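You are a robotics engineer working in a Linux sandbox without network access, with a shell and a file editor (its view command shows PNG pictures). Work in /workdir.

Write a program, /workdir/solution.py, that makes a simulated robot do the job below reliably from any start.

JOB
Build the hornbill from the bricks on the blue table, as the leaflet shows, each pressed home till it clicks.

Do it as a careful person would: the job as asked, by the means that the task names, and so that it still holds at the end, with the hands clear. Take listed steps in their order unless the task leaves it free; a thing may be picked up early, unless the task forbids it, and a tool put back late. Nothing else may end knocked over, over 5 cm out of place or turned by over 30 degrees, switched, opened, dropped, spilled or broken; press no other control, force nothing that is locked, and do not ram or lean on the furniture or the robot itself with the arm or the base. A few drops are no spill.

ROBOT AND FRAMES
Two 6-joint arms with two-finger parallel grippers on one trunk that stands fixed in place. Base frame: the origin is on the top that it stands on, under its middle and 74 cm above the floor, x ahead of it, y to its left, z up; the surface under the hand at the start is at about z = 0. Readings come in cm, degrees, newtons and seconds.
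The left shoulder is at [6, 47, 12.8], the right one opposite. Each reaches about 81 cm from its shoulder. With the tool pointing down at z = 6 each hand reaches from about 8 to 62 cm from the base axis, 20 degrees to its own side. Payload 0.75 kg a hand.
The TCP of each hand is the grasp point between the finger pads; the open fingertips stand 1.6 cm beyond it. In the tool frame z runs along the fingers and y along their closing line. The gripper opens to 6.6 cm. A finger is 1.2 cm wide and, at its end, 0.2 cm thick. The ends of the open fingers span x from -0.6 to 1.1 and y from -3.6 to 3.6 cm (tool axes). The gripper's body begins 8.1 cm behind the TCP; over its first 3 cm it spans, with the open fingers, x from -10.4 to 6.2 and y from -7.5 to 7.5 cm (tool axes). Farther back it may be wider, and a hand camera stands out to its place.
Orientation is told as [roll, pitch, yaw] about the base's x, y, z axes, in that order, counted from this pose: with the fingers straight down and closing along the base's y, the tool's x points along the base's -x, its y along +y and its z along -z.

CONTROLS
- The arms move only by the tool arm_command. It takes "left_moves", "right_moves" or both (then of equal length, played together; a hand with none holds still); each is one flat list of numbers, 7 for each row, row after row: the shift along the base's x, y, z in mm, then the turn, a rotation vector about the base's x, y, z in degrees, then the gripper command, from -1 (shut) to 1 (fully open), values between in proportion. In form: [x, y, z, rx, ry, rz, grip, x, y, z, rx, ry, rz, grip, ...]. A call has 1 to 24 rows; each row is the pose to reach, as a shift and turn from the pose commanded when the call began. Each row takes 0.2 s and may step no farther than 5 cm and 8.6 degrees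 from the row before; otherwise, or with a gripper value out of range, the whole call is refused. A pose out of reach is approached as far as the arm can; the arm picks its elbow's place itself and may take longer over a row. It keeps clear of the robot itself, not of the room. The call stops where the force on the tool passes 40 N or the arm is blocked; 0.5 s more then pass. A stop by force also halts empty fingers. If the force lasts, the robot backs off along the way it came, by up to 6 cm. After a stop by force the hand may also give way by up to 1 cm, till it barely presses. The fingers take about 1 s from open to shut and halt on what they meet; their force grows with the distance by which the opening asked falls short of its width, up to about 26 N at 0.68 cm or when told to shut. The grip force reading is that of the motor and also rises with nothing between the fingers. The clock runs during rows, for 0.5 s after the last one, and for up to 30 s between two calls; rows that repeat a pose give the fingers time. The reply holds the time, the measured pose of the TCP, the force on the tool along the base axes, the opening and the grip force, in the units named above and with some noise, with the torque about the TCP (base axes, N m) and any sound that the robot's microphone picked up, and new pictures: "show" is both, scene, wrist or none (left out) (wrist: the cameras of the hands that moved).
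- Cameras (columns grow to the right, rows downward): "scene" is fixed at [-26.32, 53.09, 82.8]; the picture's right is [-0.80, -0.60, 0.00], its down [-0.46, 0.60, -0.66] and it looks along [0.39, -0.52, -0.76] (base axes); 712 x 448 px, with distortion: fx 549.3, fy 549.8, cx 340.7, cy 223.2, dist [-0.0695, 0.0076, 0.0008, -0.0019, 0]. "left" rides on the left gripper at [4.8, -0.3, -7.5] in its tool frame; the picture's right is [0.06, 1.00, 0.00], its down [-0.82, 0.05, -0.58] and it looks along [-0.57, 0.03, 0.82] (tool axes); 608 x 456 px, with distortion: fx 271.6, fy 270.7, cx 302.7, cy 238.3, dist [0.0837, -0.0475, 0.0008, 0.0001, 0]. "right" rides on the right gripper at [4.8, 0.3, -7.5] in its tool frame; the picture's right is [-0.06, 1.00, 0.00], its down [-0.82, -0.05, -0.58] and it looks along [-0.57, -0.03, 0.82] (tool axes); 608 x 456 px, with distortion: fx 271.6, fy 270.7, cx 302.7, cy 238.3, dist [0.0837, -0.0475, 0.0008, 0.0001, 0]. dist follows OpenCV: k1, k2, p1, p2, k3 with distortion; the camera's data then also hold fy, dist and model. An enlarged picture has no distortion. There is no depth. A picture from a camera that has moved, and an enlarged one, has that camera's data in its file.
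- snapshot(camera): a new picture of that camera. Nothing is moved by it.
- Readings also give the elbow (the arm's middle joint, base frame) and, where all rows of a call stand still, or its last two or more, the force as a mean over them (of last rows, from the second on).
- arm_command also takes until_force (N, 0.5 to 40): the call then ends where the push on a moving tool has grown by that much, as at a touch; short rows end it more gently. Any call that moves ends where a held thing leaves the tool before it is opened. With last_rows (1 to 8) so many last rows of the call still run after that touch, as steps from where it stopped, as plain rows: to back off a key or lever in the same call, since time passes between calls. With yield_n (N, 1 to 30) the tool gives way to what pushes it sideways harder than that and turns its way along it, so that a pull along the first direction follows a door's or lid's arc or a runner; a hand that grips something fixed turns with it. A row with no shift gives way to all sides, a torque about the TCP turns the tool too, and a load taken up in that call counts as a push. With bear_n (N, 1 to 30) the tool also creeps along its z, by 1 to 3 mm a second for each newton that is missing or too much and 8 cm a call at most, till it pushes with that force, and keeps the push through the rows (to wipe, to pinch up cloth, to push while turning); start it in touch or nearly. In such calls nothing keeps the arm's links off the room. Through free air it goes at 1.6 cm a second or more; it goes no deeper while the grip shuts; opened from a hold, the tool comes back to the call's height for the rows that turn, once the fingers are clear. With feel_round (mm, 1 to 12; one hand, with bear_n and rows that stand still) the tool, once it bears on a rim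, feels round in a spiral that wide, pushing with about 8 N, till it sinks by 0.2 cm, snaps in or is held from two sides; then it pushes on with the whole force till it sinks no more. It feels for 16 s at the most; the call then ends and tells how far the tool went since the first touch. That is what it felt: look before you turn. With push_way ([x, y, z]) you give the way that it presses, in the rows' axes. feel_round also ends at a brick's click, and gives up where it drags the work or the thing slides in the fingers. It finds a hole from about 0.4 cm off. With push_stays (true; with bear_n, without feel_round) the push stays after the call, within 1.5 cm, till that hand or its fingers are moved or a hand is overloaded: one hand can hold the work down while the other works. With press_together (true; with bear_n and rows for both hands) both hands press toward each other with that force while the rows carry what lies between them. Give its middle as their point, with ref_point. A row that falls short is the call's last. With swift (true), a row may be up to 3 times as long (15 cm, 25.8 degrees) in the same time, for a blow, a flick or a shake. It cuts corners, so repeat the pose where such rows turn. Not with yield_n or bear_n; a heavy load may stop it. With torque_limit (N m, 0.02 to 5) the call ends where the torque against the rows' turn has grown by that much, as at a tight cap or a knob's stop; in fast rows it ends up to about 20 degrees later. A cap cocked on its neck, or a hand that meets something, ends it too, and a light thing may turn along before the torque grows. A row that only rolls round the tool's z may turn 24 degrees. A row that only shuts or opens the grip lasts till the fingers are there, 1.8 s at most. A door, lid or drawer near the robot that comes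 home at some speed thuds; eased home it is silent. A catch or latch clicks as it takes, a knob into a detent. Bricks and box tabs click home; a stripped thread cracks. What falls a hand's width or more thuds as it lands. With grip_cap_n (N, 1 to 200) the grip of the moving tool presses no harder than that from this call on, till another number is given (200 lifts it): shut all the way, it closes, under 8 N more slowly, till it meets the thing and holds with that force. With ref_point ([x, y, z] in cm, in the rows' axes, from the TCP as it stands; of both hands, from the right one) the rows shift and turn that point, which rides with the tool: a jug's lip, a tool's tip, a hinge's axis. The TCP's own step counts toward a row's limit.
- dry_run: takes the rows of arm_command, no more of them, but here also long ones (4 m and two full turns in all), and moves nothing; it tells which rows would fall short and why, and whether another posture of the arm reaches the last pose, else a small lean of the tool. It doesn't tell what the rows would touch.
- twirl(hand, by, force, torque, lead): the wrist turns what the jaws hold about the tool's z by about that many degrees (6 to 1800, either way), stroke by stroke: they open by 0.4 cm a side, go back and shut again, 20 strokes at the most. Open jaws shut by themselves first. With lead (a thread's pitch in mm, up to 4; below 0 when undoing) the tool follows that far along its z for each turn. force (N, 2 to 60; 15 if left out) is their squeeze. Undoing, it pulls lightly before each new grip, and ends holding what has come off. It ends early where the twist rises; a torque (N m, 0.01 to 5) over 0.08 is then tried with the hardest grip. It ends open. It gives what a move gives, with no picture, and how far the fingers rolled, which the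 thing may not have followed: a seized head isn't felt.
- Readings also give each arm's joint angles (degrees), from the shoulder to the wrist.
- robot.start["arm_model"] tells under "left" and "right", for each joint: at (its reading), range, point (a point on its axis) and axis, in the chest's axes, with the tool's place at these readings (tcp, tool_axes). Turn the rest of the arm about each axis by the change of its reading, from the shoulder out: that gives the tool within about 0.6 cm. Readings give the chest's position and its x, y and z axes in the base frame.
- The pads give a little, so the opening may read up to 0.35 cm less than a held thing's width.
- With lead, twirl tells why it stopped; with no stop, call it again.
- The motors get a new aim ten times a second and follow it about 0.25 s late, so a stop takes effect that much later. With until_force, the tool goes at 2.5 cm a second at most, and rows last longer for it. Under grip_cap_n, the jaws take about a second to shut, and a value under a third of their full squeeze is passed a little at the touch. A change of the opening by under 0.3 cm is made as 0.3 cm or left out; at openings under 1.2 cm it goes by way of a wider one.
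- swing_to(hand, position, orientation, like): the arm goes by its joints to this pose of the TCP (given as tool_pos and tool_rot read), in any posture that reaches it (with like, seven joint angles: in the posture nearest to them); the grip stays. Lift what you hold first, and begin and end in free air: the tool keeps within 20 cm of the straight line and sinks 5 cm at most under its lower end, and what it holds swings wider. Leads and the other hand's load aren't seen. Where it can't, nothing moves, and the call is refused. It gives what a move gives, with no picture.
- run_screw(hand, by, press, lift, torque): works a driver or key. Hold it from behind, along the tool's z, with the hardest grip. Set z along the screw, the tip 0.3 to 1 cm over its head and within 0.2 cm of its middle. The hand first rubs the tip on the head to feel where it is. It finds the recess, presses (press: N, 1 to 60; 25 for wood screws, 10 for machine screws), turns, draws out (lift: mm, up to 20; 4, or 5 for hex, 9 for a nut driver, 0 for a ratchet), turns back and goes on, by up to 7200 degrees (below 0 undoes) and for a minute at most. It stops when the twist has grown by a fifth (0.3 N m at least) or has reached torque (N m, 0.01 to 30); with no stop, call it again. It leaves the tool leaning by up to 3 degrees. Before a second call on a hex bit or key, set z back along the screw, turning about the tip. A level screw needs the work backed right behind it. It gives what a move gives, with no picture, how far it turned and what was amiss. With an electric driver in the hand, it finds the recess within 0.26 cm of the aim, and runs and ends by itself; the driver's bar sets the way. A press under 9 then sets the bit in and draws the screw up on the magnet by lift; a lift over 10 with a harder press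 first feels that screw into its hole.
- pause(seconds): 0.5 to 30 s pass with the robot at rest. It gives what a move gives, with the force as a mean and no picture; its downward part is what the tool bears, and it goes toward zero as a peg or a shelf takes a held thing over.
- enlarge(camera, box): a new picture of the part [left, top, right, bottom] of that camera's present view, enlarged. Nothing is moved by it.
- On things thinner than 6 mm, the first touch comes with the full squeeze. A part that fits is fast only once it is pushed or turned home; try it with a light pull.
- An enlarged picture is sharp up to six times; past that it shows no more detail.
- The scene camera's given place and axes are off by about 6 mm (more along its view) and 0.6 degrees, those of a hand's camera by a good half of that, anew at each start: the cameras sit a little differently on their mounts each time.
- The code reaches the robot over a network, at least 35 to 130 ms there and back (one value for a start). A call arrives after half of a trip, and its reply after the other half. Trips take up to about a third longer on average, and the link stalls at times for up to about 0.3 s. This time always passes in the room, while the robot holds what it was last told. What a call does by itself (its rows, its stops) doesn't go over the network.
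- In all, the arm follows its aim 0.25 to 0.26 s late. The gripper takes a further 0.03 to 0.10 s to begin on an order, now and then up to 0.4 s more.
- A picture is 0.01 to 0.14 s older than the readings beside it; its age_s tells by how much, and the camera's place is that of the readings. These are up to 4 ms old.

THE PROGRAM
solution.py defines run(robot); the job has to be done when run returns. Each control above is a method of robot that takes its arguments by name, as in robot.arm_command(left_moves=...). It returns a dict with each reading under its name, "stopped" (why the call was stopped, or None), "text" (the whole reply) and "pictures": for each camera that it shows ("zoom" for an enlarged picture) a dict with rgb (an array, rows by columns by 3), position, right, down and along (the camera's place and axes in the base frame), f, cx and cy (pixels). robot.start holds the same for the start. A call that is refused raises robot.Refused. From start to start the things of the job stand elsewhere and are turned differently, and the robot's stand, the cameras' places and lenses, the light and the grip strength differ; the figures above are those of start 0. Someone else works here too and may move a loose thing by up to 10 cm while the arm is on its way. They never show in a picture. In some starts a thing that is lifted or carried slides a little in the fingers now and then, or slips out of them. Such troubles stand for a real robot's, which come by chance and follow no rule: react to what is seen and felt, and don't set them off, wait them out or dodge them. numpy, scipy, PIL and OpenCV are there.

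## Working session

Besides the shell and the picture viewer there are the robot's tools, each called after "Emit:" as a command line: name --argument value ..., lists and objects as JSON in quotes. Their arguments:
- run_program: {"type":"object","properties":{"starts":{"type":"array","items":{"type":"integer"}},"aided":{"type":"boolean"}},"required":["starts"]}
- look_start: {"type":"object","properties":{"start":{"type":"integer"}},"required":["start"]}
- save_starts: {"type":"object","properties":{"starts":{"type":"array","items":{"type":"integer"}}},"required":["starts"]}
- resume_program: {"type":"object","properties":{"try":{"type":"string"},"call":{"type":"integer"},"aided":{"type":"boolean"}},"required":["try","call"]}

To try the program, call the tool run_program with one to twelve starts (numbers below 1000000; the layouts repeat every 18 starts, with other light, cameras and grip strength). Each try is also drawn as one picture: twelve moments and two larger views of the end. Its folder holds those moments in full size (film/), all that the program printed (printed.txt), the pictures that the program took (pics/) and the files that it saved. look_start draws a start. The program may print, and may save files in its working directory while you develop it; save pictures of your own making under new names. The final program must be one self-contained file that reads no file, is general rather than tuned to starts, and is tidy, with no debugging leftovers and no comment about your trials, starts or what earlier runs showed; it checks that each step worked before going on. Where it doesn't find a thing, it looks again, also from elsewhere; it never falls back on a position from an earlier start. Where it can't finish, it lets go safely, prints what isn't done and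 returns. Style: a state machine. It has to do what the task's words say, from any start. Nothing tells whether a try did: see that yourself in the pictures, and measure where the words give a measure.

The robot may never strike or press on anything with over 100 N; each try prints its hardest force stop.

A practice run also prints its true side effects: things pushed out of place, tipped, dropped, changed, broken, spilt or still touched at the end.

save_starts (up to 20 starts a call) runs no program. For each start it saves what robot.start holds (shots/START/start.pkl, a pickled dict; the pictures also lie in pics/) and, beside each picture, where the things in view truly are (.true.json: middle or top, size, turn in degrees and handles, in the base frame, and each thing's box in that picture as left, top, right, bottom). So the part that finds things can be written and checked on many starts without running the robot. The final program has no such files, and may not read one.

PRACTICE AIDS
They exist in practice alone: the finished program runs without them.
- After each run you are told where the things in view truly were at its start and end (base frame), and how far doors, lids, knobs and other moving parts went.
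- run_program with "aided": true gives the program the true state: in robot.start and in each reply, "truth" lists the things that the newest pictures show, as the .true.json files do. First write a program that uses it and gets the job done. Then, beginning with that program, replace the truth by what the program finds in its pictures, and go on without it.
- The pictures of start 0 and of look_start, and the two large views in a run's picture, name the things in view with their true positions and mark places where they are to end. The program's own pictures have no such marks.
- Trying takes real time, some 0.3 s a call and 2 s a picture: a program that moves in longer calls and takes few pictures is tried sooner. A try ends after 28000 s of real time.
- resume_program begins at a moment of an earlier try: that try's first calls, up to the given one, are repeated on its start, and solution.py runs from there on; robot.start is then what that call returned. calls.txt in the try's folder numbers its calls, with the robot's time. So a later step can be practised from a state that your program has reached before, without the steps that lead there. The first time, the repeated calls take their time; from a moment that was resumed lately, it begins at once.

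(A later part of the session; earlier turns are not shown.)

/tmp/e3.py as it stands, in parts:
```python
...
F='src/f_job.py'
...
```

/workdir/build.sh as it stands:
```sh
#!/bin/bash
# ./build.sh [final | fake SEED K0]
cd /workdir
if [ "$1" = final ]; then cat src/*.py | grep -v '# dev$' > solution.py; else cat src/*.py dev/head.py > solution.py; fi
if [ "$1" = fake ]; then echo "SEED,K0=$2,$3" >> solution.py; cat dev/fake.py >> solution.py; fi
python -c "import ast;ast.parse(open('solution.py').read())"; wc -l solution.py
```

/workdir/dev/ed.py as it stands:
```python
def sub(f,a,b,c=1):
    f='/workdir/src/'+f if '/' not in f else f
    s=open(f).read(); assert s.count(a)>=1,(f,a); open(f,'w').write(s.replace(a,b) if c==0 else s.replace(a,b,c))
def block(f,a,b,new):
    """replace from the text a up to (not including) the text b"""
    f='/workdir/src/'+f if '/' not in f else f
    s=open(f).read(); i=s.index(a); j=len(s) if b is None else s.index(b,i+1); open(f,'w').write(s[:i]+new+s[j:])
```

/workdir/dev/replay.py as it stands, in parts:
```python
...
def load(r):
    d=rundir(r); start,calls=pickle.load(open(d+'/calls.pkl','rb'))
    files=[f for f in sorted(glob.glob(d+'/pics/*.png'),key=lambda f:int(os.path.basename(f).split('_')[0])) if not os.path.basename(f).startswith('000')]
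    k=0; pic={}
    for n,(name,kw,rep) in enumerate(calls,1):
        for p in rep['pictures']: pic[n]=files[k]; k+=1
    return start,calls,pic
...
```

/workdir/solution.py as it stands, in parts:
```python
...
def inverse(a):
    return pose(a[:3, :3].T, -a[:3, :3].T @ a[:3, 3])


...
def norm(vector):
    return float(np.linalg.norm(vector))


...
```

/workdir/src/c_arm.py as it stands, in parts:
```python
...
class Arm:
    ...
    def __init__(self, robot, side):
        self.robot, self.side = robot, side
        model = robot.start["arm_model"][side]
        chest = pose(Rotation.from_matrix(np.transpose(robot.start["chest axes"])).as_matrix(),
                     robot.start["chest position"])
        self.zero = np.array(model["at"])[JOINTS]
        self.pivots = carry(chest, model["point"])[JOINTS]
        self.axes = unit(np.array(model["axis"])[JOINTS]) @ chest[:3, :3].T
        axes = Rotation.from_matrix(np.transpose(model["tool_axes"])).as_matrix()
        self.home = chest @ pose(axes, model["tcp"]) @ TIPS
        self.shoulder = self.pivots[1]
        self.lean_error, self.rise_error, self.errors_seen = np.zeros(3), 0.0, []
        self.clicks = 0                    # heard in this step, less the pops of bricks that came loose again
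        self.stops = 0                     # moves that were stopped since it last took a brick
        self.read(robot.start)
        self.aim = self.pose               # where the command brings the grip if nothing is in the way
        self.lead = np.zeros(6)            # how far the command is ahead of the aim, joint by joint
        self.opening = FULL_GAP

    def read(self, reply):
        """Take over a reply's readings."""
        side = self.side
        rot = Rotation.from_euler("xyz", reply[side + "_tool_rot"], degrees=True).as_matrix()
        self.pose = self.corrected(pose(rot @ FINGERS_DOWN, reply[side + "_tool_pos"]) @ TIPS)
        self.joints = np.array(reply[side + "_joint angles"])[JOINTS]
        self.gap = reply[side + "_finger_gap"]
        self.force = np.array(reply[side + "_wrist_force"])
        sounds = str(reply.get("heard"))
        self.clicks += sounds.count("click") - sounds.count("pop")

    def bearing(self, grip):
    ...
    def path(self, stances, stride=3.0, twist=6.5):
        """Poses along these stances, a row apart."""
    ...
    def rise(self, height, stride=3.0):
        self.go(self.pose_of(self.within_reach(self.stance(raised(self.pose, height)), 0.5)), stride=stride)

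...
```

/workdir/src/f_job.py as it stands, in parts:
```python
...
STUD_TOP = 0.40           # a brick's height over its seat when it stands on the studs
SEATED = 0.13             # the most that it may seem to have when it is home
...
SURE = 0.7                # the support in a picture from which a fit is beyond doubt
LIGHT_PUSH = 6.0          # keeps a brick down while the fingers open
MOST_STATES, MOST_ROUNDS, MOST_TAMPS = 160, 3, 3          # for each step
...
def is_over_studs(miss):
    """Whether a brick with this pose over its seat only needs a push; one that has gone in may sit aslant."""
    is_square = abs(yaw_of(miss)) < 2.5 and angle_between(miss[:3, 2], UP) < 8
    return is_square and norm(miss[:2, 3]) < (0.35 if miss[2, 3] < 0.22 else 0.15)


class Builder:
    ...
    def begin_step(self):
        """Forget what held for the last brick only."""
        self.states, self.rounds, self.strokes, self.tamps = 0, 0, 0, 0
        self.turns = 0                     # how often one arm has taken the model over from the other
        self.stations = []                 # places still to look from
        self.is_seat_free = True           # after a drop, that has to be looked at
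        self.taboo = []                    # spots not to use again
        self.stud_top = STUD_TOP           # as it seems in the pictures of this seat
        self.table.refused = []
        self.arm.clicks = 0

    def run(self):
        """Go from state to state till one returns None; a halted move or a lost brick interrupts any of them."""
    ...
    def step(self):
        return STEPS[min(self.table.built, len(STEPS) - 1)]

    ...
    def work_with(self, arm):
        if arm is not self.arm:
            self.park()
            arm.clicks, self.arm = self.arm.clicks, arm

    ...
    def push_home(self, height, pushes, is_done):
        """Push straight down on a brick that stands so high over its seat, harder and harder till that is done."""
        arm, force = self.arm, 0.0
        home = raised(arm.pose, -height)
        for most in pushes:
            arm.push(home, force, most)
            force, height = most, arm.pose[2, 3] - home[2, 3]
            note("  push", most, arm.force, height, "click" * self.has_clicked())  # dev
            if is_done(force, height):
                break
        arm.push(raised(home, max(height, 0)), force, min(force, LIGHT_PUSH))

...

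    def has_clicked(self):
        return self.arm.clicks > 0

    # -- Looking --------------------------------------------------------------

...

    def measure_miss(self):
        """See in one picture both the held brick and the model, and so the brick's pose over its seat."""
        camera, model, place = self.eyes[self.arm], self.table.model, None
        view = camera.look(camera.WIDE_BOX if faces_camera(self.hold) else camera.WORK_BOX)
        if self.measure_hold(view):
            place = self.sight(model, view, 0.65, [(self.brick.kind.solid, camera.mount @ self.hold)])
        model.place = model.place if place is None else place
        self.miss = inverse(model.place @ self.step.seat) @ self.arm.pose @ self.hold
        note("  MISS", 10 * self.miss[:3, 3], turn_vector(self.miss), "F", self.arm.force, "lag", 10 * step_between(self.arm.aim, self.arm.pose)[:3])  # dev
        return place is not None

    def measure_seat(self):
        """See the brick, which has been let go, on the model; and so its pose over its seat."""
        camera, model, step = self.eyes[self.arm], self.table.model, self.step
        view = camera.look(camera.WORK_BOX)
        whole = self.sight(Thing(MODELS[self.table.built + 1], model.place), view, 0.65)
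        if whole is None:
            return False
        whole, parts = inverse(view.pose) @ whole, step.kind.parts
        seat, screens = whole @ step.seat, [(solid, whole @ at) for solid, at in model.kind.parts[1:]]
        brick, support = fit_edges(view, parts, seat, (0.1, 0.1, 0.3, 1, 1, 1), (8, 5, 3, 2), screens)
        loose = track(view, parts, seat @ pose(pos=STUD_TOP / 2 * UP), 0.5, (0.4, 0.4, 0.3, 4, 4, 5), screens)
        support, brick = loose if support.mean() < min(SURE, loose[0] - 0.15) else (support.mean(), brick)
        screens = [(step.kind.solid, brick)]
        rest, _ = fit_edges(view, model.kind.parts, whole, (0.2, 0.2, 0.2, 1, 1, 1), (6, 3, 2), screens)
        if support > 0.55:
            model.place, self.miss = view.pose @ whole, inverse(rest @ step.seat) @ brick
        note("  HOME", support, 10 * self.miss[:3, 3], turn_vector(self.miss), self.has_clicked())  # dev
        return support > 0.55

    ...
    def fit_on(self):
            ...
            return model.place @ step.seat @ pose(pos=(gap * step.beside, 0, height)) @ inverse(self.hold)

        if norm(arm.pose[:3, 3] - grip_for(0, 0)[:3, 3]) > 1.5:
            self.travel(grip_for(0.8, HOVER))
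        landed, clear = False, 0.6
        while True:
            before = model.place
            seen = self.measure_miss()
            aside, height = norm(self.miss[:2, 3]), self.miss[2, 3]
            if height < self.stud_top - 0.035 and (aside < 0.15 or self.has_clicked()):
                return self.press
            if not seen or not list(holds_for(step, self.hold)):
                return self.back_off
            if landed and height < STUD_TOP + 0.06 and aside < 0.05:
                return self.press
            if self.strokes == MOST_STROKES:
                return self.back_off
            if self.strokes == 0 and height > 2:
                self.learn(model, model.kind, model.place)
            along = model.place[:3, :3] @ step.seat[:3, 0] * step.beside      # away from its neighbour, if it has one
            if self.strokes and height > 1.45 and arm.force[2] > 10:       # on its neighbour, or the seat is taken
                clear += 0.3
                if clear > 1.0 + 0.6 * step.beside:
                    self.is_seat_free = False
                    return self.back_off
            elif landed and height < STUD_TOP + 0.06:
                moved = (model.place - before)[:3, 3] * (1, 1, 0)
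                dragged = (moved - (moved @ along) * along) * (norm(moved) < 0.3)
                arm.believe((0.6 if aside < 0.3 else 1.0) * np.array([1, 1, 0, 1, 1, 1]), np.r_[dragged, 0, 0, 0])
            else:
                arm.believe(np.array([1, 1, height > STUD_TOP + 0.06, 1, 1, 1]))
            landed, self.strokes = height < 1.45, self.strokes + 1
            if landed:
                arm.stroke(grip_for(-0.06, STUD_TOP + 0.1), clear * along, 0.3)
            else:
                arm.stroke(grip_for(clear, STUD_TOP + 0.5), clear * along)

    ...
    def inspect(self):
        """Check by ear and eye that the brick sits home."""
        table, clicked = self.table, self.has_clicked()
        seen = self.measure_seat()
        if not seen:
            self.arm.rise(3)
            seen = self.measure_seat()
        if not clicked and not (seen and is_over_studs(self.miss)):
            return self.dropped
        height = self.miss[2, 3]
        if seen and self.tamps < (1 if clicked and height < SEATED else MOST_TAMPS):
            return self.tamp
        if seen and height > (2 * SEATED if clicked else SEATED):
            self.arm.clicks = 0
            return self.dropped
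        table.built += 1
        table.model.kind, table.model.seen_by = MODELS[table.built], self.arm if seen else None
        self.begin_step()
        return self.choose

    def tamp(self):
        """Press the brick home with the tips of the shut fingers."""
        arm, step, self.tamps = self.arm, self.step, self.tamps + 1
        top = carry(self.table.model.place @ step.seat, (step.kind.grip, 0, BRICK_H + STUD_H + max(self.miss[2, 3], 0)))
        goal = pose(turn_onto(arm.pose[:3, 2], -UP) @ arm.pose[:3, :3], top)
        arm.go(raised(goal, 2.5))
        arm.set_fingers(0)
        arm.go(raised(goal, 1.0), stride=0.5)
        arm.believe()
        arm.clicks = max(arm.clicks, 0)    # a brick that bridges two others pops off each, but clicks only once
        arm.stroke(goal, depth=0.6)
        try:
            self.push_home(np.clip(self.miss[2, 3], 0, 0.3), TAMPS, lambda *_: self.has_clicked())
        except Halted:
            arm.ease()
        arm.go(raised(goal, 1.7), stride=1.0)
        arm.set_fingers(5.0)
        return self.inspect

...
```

```bash
cd /workdir && cat > dev/x/wind.py <<'EOF'
import sys,pickle,glob,numpy as np
from scipy.spatial.transform import Rotation as Ro
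np.set_printoptions(precision=1,suppress=True,linewidth=200,floatmode='fixed')
r,s,side,lo,hi=sys.argv[1:6]; lo,hi=int(lo),int(hi)
st,calls=pickle.load(open(f'/workdir/runs/{int(r):03d}_start{s}/calls.pkl','rb'))
def P(rep): return np.array(rep[side+'_tool_pos'])*10,Ro.from_euler('xyz',rep[side+'_tool_rot'],degrees=True)
p,R=P(st); sh=np.array([60,470*(1 if side=='left' else -1)])
for n,(name,kw,rep) in enumerate(calls,1):
    if name!='arm_command' or side+'_moves' not in kw: continue
    row=np.array(kw[side+'_moves'][-7:]); p=p+row[:3]; R=Ro.from_rotvec(row[3:6],degrees=True)*R
    q,Q=P(rep)
    if rep['stopped']: p,R=q,Q
    if lo<=n<=hi:
        b=np.arctan2(*(q[:2]-sh)[::-1]); B=Ro.from_euler('z',-b)
        print(n,'cmd-meas rad/tan/z',B.apply(p-q),'rot',B.apply((R*Q.inv()).as_rotvec(degrees=True)),'F',B.apply(rep[side+'_wrist_force']),'z',q[2].round(1))
EOF
python dev/x/wind.py 53 230 left 504 541; echo; python dev/x/wind.py 52 213 left 332 369
```

```text
506 cmd-meas rad/tan/z [6.2 0.9 3.5] rot [ 0.4 -2.2  0.6] F [-7.0  0.5 -2.8] z 145.7
508 cmd-meas rad/tan/z [ 1.2 -3.1 -2.5] rot [ 0.3 -1.3  0.0] F [0.2 1.2 2.5] z 120.2
510 cmd-meas rad/tan/z [ 0.9 -3.1 -5.0] rot [ 0.1 -1.2 -0.0] F [ 2.2  0.9 11.2] z 115.1
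512 cmd-meas rad/tan/z [ 1.3 -4.3 -4.8] rot [ 0.2 -1.1  0.2] F [ 2.0  1.7 10.2] z 115.1
514 cmd-meas rad/tan/z [ 1.7 -4.3 -7.5] rot [ 0.2 -1.0 -0.2] F [ 1.2  1.5 12.6] z 115.1
516 cmd-meas rad/tan/z [  0.9  -5.4 -10.5] rot [ 0.2 -0.7 -0.0] F [-0.1  2.2 14.8] z 115.4
518 cmd-meas rad/tan/z [  0.7  -6.0 -13.0] rot [ 0.0 -0.3 -0.3] F [ 0.1  1.5 16.5] z 115.2
520 cmd-meas rad/tan/z [  0.7  -6.8 -12.7] rot [-0.0 -0.4 -0.1] F [ 0.1  2.0 16.0] z 114.9
522 cmd-meas rad/tan/z [  0.2  -8.0 -14.9] rot [-0.1 -0.3 -0.1] F [-0.3  2.1 17.3] z 114.5
524 cmd-meas rad/tan/z [  0.2  -7.1 -15.1] rot [-0.2 -0.1  0.1] F [-2.1  1.0 18.8] z 114.3
526 cmd-meas rad/tan/z [ -0.7  -9.7 -17.6] rot [-0.2  0.1 -0.4] F [-0.6  3.1 18.1] z 114.1
528 cmd-meas rad/tan/z [  0.5  -6.3 -17.5] rot [-0.2  0.1 -0.3] F [-1.5  1.8 21.0] z 113.9
530 cmd-meas rad/tan/z [ -0.8  -6.6 -20.1] rot [ 0.0  0.3 -0.2] F [-1.3  2.1 20.2] z 113.8
532 cmd-meas rad/tan/z [ -0.9  -6.8 -19.6] rot [-0.1  0.5 -0.1] F [-0.8  1.4 20.8] z 113.4
534 cmd-meas rad/tan/z [ -1.4  -6.7 -20.0] rot [-0.1  0.6  0.2] F [-1.4  0.9 22.3] z 113.4
536 cmd-meas rad/tan/z [ -0.9  -6.2 -19.6] rot [-0.1  0.5 -0.1] F [-5.0  2.2 20.9] z 112.9
538 cmd-meas rad/tan/z [ -1.7  -7.5 -20.5] rot [-0.0  0.5 -0.2] F [-1.0  1.7 21.6] z 113.2
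540 cmd-meas rad/tan/z [ 4.3 -2.5 13.1] rot [ 0.4 -3.3 -0.1] F [-1.6  0.1 -2.7] z 132.0

334 cmd-meas rad/tan/z [ 1.3 -2.5 -5.4] rot [ 0.9 -0.7 -0.9] F [ 1.0 -0.3  1.2] z 101.2
336 cmd-meas rad/tan/z [ 2.7  3.3 10.0] rot [ 1.1 -2.2  0.5] F [7.7 0.3 0.0] z 76.6
338 cmd-meas rad/tan/z [ 0.7  2.4 -2.3] rot [ 1.1 -0.5  0.5] F [ 4.1 -0.5  8.5] z 74.4
340 cmd-meas rad/tan/z [ 0.9  1.6 -2.8] rot [ 1.1 -0.4  0.4] F [5.6 0.9 8.7] z 74.7
342 cmd-meas rad/tan/z [ 0.8  3.7 -6.2] rot [1.2 0.1 0.3] F [-1.0 -0.4  9.1] z 74.6
344 cmd-meas rad/tan/z [ 1.0  3.5 -5.9] rot [ 1.3 -0.1  0.5] F [ 0.4 -0.0  8.1] z 74.9
346 cmd-meas rad/tan/z [-0.1  3.4 -9.4] rot [1.1 0.2 0.4] F [-2.7 -0.5 10.5] z 75.1
348 cmd-meas rad/tan/z [ -1.3   5.5 -11.8] rot [1.3 1.0 0.5] F [ 4.7 -1.6 13.7] z 74.3
350 cmd-meas rad/tan/z [ -0.7   7.6 -12.0] rot [1.4 0.7 0.8] F [-1.3 -1.2 12.0] z 74.4
352 cmd-meas rad/tan/z [ -1.2   4.2 -12.3] rot [1.4 1.0 0.6] F [ 2.7 -0.7 11.5] z 74.8
354 cmd-meas rad/tan/z [ -1.0   4.2 -12.5] rot [1.3 0.7 0.4] F [-0.2 -1.8 14.0] z 74.9
356 cmd-meas rad/tan/z [ -0.6   7.1 -12.0] rot [1.3 0.7 1.0] F [-2.3 -2.4 12.8] z 74.6
358 cmd-meas rad/tan/z [ -0.5   6.7 -12.6] rot [1.3 0.6 0.4] F [ 0.0 -1.6 13.7] z 74.6
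360 cmd-meas rad/tan/z [ -0.7   5.1 -12.3] rot [1.4 0.7 0.2] F [ 2.0 -1.9 13.4] z 74.5
362 cmd-meas rad/tan/z [ -0.1   4.7 -13.0] rot [1.3 0.6 0.6] F [ 0.2 -0.0 13.8] z 74.7
364 cmd-meas rad/tan/z [ -0.5   3.9 -13.5] rot [1.2 0.6 0.6] F [-4.9 -1.0 12.5] z 75.1
366 cmd-meas rad/tan/z [ -1.0   4.8 -12.6] rot [1.3 0.7 0.5] F [-6.4 -1.4 12.6] z 74.6
368 cmd-meas rad/tan/z [ 5.7  2.0 13.5] rot [ 1.0 -2.6  0.5] F [ 0.4 -0.3 -2.5] z 100.6
```

```bash
cd /workdir && cat > dev/x/land.py <<'EOF'
import glob,re,collections,numpy as np,sys
np.set_printoptions(precision=1,suppress=True,linewidth=200)
R=[]
for d in sorted(glob.glob('/workdir/runs/*_start*')):
    r=int(d.split('/')[-1][:3])
    if r not in eval(sys.argv[1]): continue
    state='';seq=[]
    for l in open(d+'/log.txt'):
        w=l.split()
        if len(w)>4 and w[1]=='state':
            for i,x in enumerate(seq): R.append((*x,i,w[2]=='press' and i==len(seq)-1,w[2]=='press' and i==len(seq)-2,i==len(seq)-1))
            state=w[2]; step=int(w[4])+1; seq=[]
        if len(w)>1 and w[1]=='MISS' and state=='fit_on':
            v=[np.array(x.split(),float) for x in re.findall(r'\[([-\d. ]+)\]',l)]
            seq.append((step,v[0][2],np.hypot(*v[0][:2]),v[2][2],v[3][2]))
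R=np.array(R,float); step,h,aside,F,lag,i,last,nextok,end=R.T
print(len(R))
for lo,hi in [(0,3.6),(3.6,4.0),(4.0,4.3),(4.3,4.6),(4.6,5.0),(5,5.5),(5.5,6),(6,7),(7,8),(8,12),(12,20)]:
    m=(h>=lo)&(h<hi)&(i>0)
    if m.any(): print(f'h {lo}-{hi} n {m.sum()} (i>1: {(m&(i>1)).sum()}) F',np.percentile(F[m],[0,10,50,90,100]),'lag',np.percentile(lag[m],[0,10,50,90,100]))
for lo,hi in [(-5,4),(4,7),(7,10),(10,13),(13,16),(16,40)]:
    m=(F>=lo)&(F<hi)&(h<6)&(i>1)&(end==0)
    if m.any(): print(f'F {lo}-{hi} n {m.sum()} next stroke ends it {nextok[m].mean():.2f}')
m=(h>4.6)&(h<8)&(i>1)
print(np.c_[step,i,h,aside,F,lag,nextok][m])
EOF
python dev/x/land.py "(42,44,47,48,51,52,53)"
```

```text
2785
h 0-3.6 n 652 (i>1: 640) F [ 0.   2.7  4.8  8.2 19.2] lag [-5.7  0.6  1.2  1.6  4.4]
h 3.6-4.0 n 289 (i>1: 271) F [ 1.4  2.4  7.4 10.7 17.7] lag [-6.2  1.4  1.8  2.2 12.8]
h 4.0-4.3 n 241 (i>1: 237) F [ 0.5  4.8  8.4 11.  16.9] lag [-5.3  1.8  2.1  2.5  6.1]
h 4.3-4.6 n 152 (i>1: 148) F [-0.2  2.4  8.5 13.1 22.8] lag [-4.6  2.   2.4  2.6  3.7]
h 4.6-5.0 n 39 (i>1: 34) F [ 0.1  1.2  7.4 15.  21. ] lag [-4.2 -0.5  2.6  3.2  3.4]
h 5-5.5 n 14 (i>1: 11) F [ 0.   1.4  2.2 10.9 20. ] lag [-4.1 -2.6  2.7  3.3  3.4]
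h 5.5-6 n 12 (i>1: 3) F [ 0.6  0.7  1.8  7.1 14.9] lag [-4.  -3.3 -2.9  3.1  3.8]
h 6-7 n 54 (i>1: 1) F [-1.5  0.5  1.8  2.4  3.1] lag [-3.6 -3.1 -2.4 -1.8  3.5]
h 7-8 n 113 (i>1: 1) F [-0.9  0.9  1.8  2.5  3.2] lag [-2.8 -2.1 -1.5 -1.  -0.5]
h 8-12 n 478 (i>1: 4) F [-1.6  0.6  1.8  2.6  3.2] lag [-2.5 -1.  -0.1  1.4  7.2]
h 12-20 n 19 (i>1: 0) F [-1.1 -0.3  1.2  2.1  2.9] lag [2.3 2.9 3.9 6.3 8.4]
F -5-4 n 65 next stroke ends it 0.28
F 4-7 n 121 next stroke ends it 0.40
F 7-10 n 295 next stroke ends it 0.48
F 10-13 n 109 next stroke ends it 0.47
F 13-16 n 26 next stroke ends it 0.35
F 16-40 n 19 next stroke ends it 0.16
[[ 6.   5.   4.9  1.2  8.3  2.7  0. ]
 [ 1.   4.   4.9  1.1  1.3  3.   1. ]
 [ 4.   2.   5.   0.1  1.7  2.6  0. ]
 [ 8.   2.   4.8  0.3  1.   2.4  1. ]
 [ 9.   2.   6.   0.8  1.2  3.5  1. ]
 [ 5.   3.   5.   1.5  2.4  3.1  0. ]
 [ 8.   2.   5.3  1.1  1.7  3.4  1. ]
 [ 6.   2.   5.5  1.7  7.6  2.   0. ]
 [ 6.   3.   5.9  1.7 14.9  3.8  0. ]
 [ 7.   2.   5.3  1.9  2.4  3.4  1. ]
 [ 9.   2.   4.6  0.8 10.2  2.2  0. ]
 [ 9.   3.   4.7  1.6 12.3  2.8  0. ]
 [ 9.   4.   4.8  0.9 12.9  2.6  0. ]
 [ 9.   5.   4.7  1.4 14.8  2.8  0. ]
 [ 9.   6.   4.9  3.  18.1  2.6  0. ]
 [ 9.   7.   5.   3.  20.   3.1  0. ]
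 [ 7.   4.   4.7  1.   2.2  2.9  0. ]
 [ 6.   7.   5.   1.6  2.4  3.2  1. ]
 [ 7.   2.   4.8  2.4  1.9  2.6  0. ]
 [ 6.   7.   4.8  3.3  7.5  2.6  0. ]
 [ 6.   8.   4.9  2.5 12.4  3.2  1. ]
 [ 4.   2.   4.7  0.5 10.2  2.7  1. ]
 [ 6.   2.   4.7  2.   2.6  2.5  0. ]
 [ 6.   3.   4.7  1.4  1.2  2.4  1. ]
 [ 9.   2.   4.6  1.3  7.4  2.   1. ]
 [ 7.   4.   4.8  0.5  1.8  2.7  0. ]
 [ 2.   4.   4.7  1.6  1.8  2.5  0. ]
 [ 6.   3.   5.3  1.3  8.7  2.7  0. ]
 [ 6.   5.   5.2  1.2  8.1  2.8  0. ]
 [ 6.   6.   5.   3.4 10.5  3.4  0. ]
 [ 6.   4.   4.8  1.7  6.   3.1  0. ]
 [ 4.   4.   5.6  0.   2.6  3.2  1. ]
 [ 1.   2.   4.6  0.3  1.2  2.5  0. ]
 [ 6.   2.   5.3  2.  11.9  2.   0. ]
 [ 7.   5.   5.1  1.3  2.8  2.1  0. ]
 [ 2.   2.   7.9  7.4  1.2 -1.1  1. ]
 [ 4.   2.   5.3  0.4  1.4  2.9  0. ]
 [ 1.   3.   5.2  1.7  2.   3.3  1. ]
 [ 4.   2.   4.8  1.1  1.7  2.2  1. ]
 [ 6.   4.   5.3  5.4  8.7  2.2  0. ]
 [ 6.   6.   5.   5.5 11.2  3.2  0. ]
 [ 9.   3.   4.7  1.1 10.2  2.4  0. ]
 [ 9.   4.   4.7  1.5 12.6  2.7  0. ]
 [ 9.   5.   4.8  1.3 14.8  3.   0. ]
 [ 9.   7.   4.7  1.1 16.   2.2  0. ]
 [ 9.   9.   4.8  1.4 18.8  2.4  0. ]
 [ 9.  11.   4.8  2.6 21.   2.4  0. ]
 [ 9.   8.   4.7  1.3  8.4  2.6  0. ]
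 [ 9.   9.   4.7  1.9 12.5  2.6  0. ]]
```

```bash
cd /workdir && cp -r src src_v53 && python - <<'EOF'
import sys; sys.path.insert(0,'dev')
from ed import *
# landing by touch
sub('f_job.py','''            aside, height = norm(self.miss[:2, 3]), self.miss[2, 3]
''','''            aside, height = norm(self.miss[:2, 3]), self.miss[2, 3]
            touches = height < STUD_TOP + (0.25 if arm.force[2] > TOUCH else 0.06)
''')
sub('f_job.py','if landed and height < STUD_TOP + 0.06 and aside < 0.05:','if landed and touches and aside < 0.05:')
sub('f_job.py','elif landed and height < STUD_TOP + 0.06:','elif landed and touches:')
sub('f_job.py','[1, 1, height > STUD_TOP + 0.06, 1, 1, 1]','[1, 1, not touches, 1, 1, 1]')
sub('f_job.py','LIGHT_PUSH = 6.0 ','TOUCH = 5.5               # newtons; more than the joints\' friction shows on the way down\nLIGHT_PUSH = 6.0 ')
# the last sound
block('c_arm.py','        self.clicks = 0 ','        self.stops = 0','''        self.has_clicked = False           # whether this step's brick has clicked and not popped loose since
''')
sub('c_arm.py','''        self.clicks += sounds.count("click") - sounds.count("pop")
''','''        if "click" in sounds or "pop" in sounds:
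            self.has_clicked = sounds.rfind("click") > sounds.rfind("pop")
''')
sub('f_job.py','        self.arm.clicks = 0\n\n    def run','        self.arm.has_clicked = False\n\n    def run')
sub('f_job.py','arm.clicks, self.arm = self.arm.clicks, arm','arm.has_clicked, self.arm = self.arm.has_clicked, arm')
sub('f_job.py','''    def has_clicked(self):
        return self.arm.clicks > 0

''','')
sub('f_job.py','''        arm.clicks = max(arm.clicks, 0)    # a brick that bridges two others pops off each, but clicks only once
''','')
block('f_job.py','        table, clicked = self.table, self.has_clicked()\n','        table.built += 1','''        table, seen = self.table, self.measure_seat()
        if not seen:
            self.arm.rise(3)
            seen = self.measure_seat()
        clicked, is_low = self.arm.has_clicked, self.miss[2, 3] < SEATED
        if not clicked and not (seen and is_over_studs(self.miss)):
            return self.dropped
        if seen and self.tamps < (1 if clicked and is_low else MOST_TAMPS):
            return self.tamp
        if not clicked and not is_low:
            return self.dropped
''')
sub('f_job.py','''        self.miss = inverse(model.place @ self.step.seat) @ self.arm.pose @ self.hold
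''','''        self.miss = inverse(model.place @ self.step.seat) @ self.arm.pose @ self.hold
        if place is not None:
            self.doubt_click()
''')
sub('f_job.py','''            model.place, self.miss = view.pose @ whole, inverse(rest @ step.seat) @ brick
''','''            model.place, self.miss = view.pose @ whole, inverse(rest @ step.seat) @ brick
            self.doubt_click()
''')
sub('f_job.py','''    def measure_miss(self):
''','''    def doubt_click(self):
        """If the brick is seen to stand high, what clicked was a brick below it."""
        if self.miss[2, 3] > 2 * SEATED:
            self.arm.has_clicked = False

    def measure_miss(self):
''')
sub('f_job.py','self.has_clicked()','self.arm.has_clicked',0)
sub('f_job.py','(aside < 0.15 or self.arm.has_clicked)','(aside < 0.15 or arm.has_clicked)')
sub('f_job.py','lambda *_: self.arm.has_clicked','lambda *_: arm.has_clicked')
sub('f_job.py','''        if self.hold is not None and self.arm.has_clicked:
            return self.release''','''        if self.hold is not None and arm.has_clicked:
            return self.release''')
EOF
diff src_v53/f_job.py src/f_job.py; ./build.sh final && python dev/lint.py; grep -n "clicks" solution.py
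python - <<'EOF'
# would doubt_click ever have cancelled a true click in the recorded tries?
import glob,re
n=0
for d in sorted(glob.glob('/workdir/runs/*_start*')):
    if int(d.split('/')[-1][:3])<39: continue
    try: L=open(d+'/log.txt').read().splitlines()
    except OSError: continue
    c=False; step=0; sup=0
    for l in L:
        w=l.split()
        if len(w)>4 and w[1]=='state' and int(w[4])!=step: step=int(w[4]); c=False
        m=re.search(r"heard: ([^']*)",l)
        if m and ('click' in m[1] or 'pop' in m[1]): c=m[1].rfind('click')>m[1].rfind('pop')
        if len(w)>2 and w[1] in('MISS','HOME') and c:
            z=float(re.search(r'\[(.*?)\]',l)[1].split()[2]); n+=1
            if z>1.5: print(d[-12:],step+1,l[:90])
print(n)
EOF
```

```text
12a13
> TOUCH = 5.5               # newtons; more than the joints' friction shows on the way down
66c67
<         self.arm.clicks = 0
---
>         self.arm.has_clicked = False
107c108
<             arm.clicks, self.arm = self.arm.clicks, arm
---
>             arm.has_clicked, self.arm = self.arm.has_clicked, arm
135c136
<             note("  push", most, arm.force, height, "click" * self.has_clicked())  # dev
---
>             note("  push", most, arm.force, height, "click" * self.arm.has_clicked)  # dev
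153,155d153
<     def has_clicked(self):
<         return self.arm.clicks > 0
< 
299a298,302
>     def doubt_click(self):
>         """If the brick is seen to stand high, what clicked was a brick below it."""
>         if self.miss[2, 3] > 2 * SEATED:
>             self.arm.has_clicked = False
> 
307a311,312
>         if place is not None:
>             self.doubt_click()
327c332,333
<         note("  HOME", support, 10 * self.miss[:3, 3], turn_vector(self.miss), self.has_clicked())  # dev
---
>             self.doubt_click()
>         note("  HOME", support, 10 * self.miss[:3, 3], turn_vector(self.miss), self.arm.has_clicked)  # dev
629c635,636
<             if height < self.stud_top - 0.035 and (aside < 0.15 or self.has_clicked()):
---
>             touches = height < STUD_TOP + (0.25 if arm.force[2] > TOUCH else 0.06)
>             if height < self.stud_top - 0.035 and (aside < 0.15 or arm.has_clicked):
633c640
<             if landed and height < STUD_TOP + 0.06 and aside < 0.05:
---
>             if landed and touches and aside < 0.05:
645c652
<             elif landed and height < STUD_TOP + 0.06:
---
>             elif landed and touches:
650c657
<                 arm.believe(np.array([1, 1, height > STUD_TOP + 0.06, 1, 1, 1]))
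---
>                 arm.believe(np.array([1, 1, not touches, 1, 1, 1]))
674c681
<         if self.has_clicked() or self.miss[2, 3] < STUD_TOP - 0.11:
---
>         if self.arm.has_clicked or self.miss[2, 3] < STUD_TOP - 0.11:
694,695c701
<         table, clicked = self.table, self.has_clicked()
<         seen = self.measure_seat()
---
>         table, seen = self.table, self.measure_seat()
698a705
>         clicked, is_low = self.arm.has_clicked, self.miss[2, 3] < SEATED
701,702c708
<         height = self.miss[2, 3]
<         if seen and self.tamps < (1 if clicked and height < SEATED else MOST_TAMPS):
---
>         if seen and self.tamps < (1 if clicked and is_low else MOST_TAMPS):
704,705c710
<         if seen and height > (2 * SEATED if clicked else SEATED):
<             self.arm.clicks = 0
---
>         if not clicked and not is_low:
721d725
<         arm.clicks = max(arm.clicks, 0)    # a brick that bridges two others pops off each, but clicks only once
724c728
<             self.push_home(np.clip(self.miss[2, 3], 0, 0.3), TAMPS, lambda *_: self.has_clicked())
---
>             self.push_home(np.clip(self.miss[2, 3], 0, 0.3), TAMPS, lambda *_: arm.has_clicked)
751c755
<         if self.hold is not None and self.has_clicked():
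---
>         if self.hold is not None and arm.has_clicked:
767c771
<         if self.hold is not None and not self.has_clicked():
---
>         if self.hold is not None and not self.arm.has_clicked:
2006 solution.py
long lines []
no docstring: []
[]
044_start171 9  537   MISS [0.17 0.02 2.89] [-0.13 0.09 0.07] F [1.60 -0.10 3.40] lag [-0.69 -0.14 1.21]
048_start199 4  220   MISS [-1.49 0.51 2.43] [1.56 0.32 0.77] F [-0.60 -0.10 4.80] lag [-0.12 -1.69 -0.12
1836
```

```bash
cd /workdir && python - <<'EOF'
import sys; sys.path.insert(0,'dev')
from ed import *
block('f_job.py','    def doubt_click(self):','    def measure_miss(self):','')
sub('f_job.py','''        if place is not None:
            self.doubt_click()
''','')
sub('f_job.py','''            self.doubt_click()
''','')
sub('f_job.py','''        clicked, is_low = self.arm.has_clicked, self.miss[2, 3] < SEATED
''','''        if seen and self.miss[2, 3] > 2 * SEATED:
            self.arm.has_clicked = False   # if anything clicked, it was a brick below
        clicked, is_low = self.arm.has_clicked, self.miss[2, 3] < SEATED
''')
EOF
./build.sh final && python dev/lint.py; grep -n -A22 "def inspect" solution.py; ./build.sh
```

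```text
2000 solution.py
long lines []
no docstring: []
[]
1901:    def inspect(self):
1902-        """Check by ear and eye that the brick sits home."""
1903-        table, seen = self.table, self.measure_seat()
1904-        if not seen:
1905-            self.arm.rise(3)
1906-            seen = self.measure_seat()
1907-        if seen and self.miss[2, 3] > 2 * SEATED:
1908-            self.arm.has_clicked = False   # if anything clicked, it was a brick below
1909-        clicked, is_low = self.arm.has_clicked, self.miss[2, 3] < SEATED
1910-        if not clicked and not (seen and is_over_studs(self.miss)):
1911-            return self.dropped
1912-        if seen and self.tamps < (1 if clicked and is_low else MOST_TAMPS):
1913-            return self.tamp
1914-        if not clicked and not is_low:
1915-            return self.dropped
1916-        table.built += 1
1917-        table.model.kind, table.model.seen_by = MODELS[table.built], self.arm if seen else None
1918-        self.begin_step()
1919-        return self.choose
1920-
1921-    def tamp(self):
1922-        """Press the brick home with the tips of the shut fingers."""
1923-        arm, step, self.tamps = self.arm, self.step, self.tamps + 1
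2049 solution.py
```

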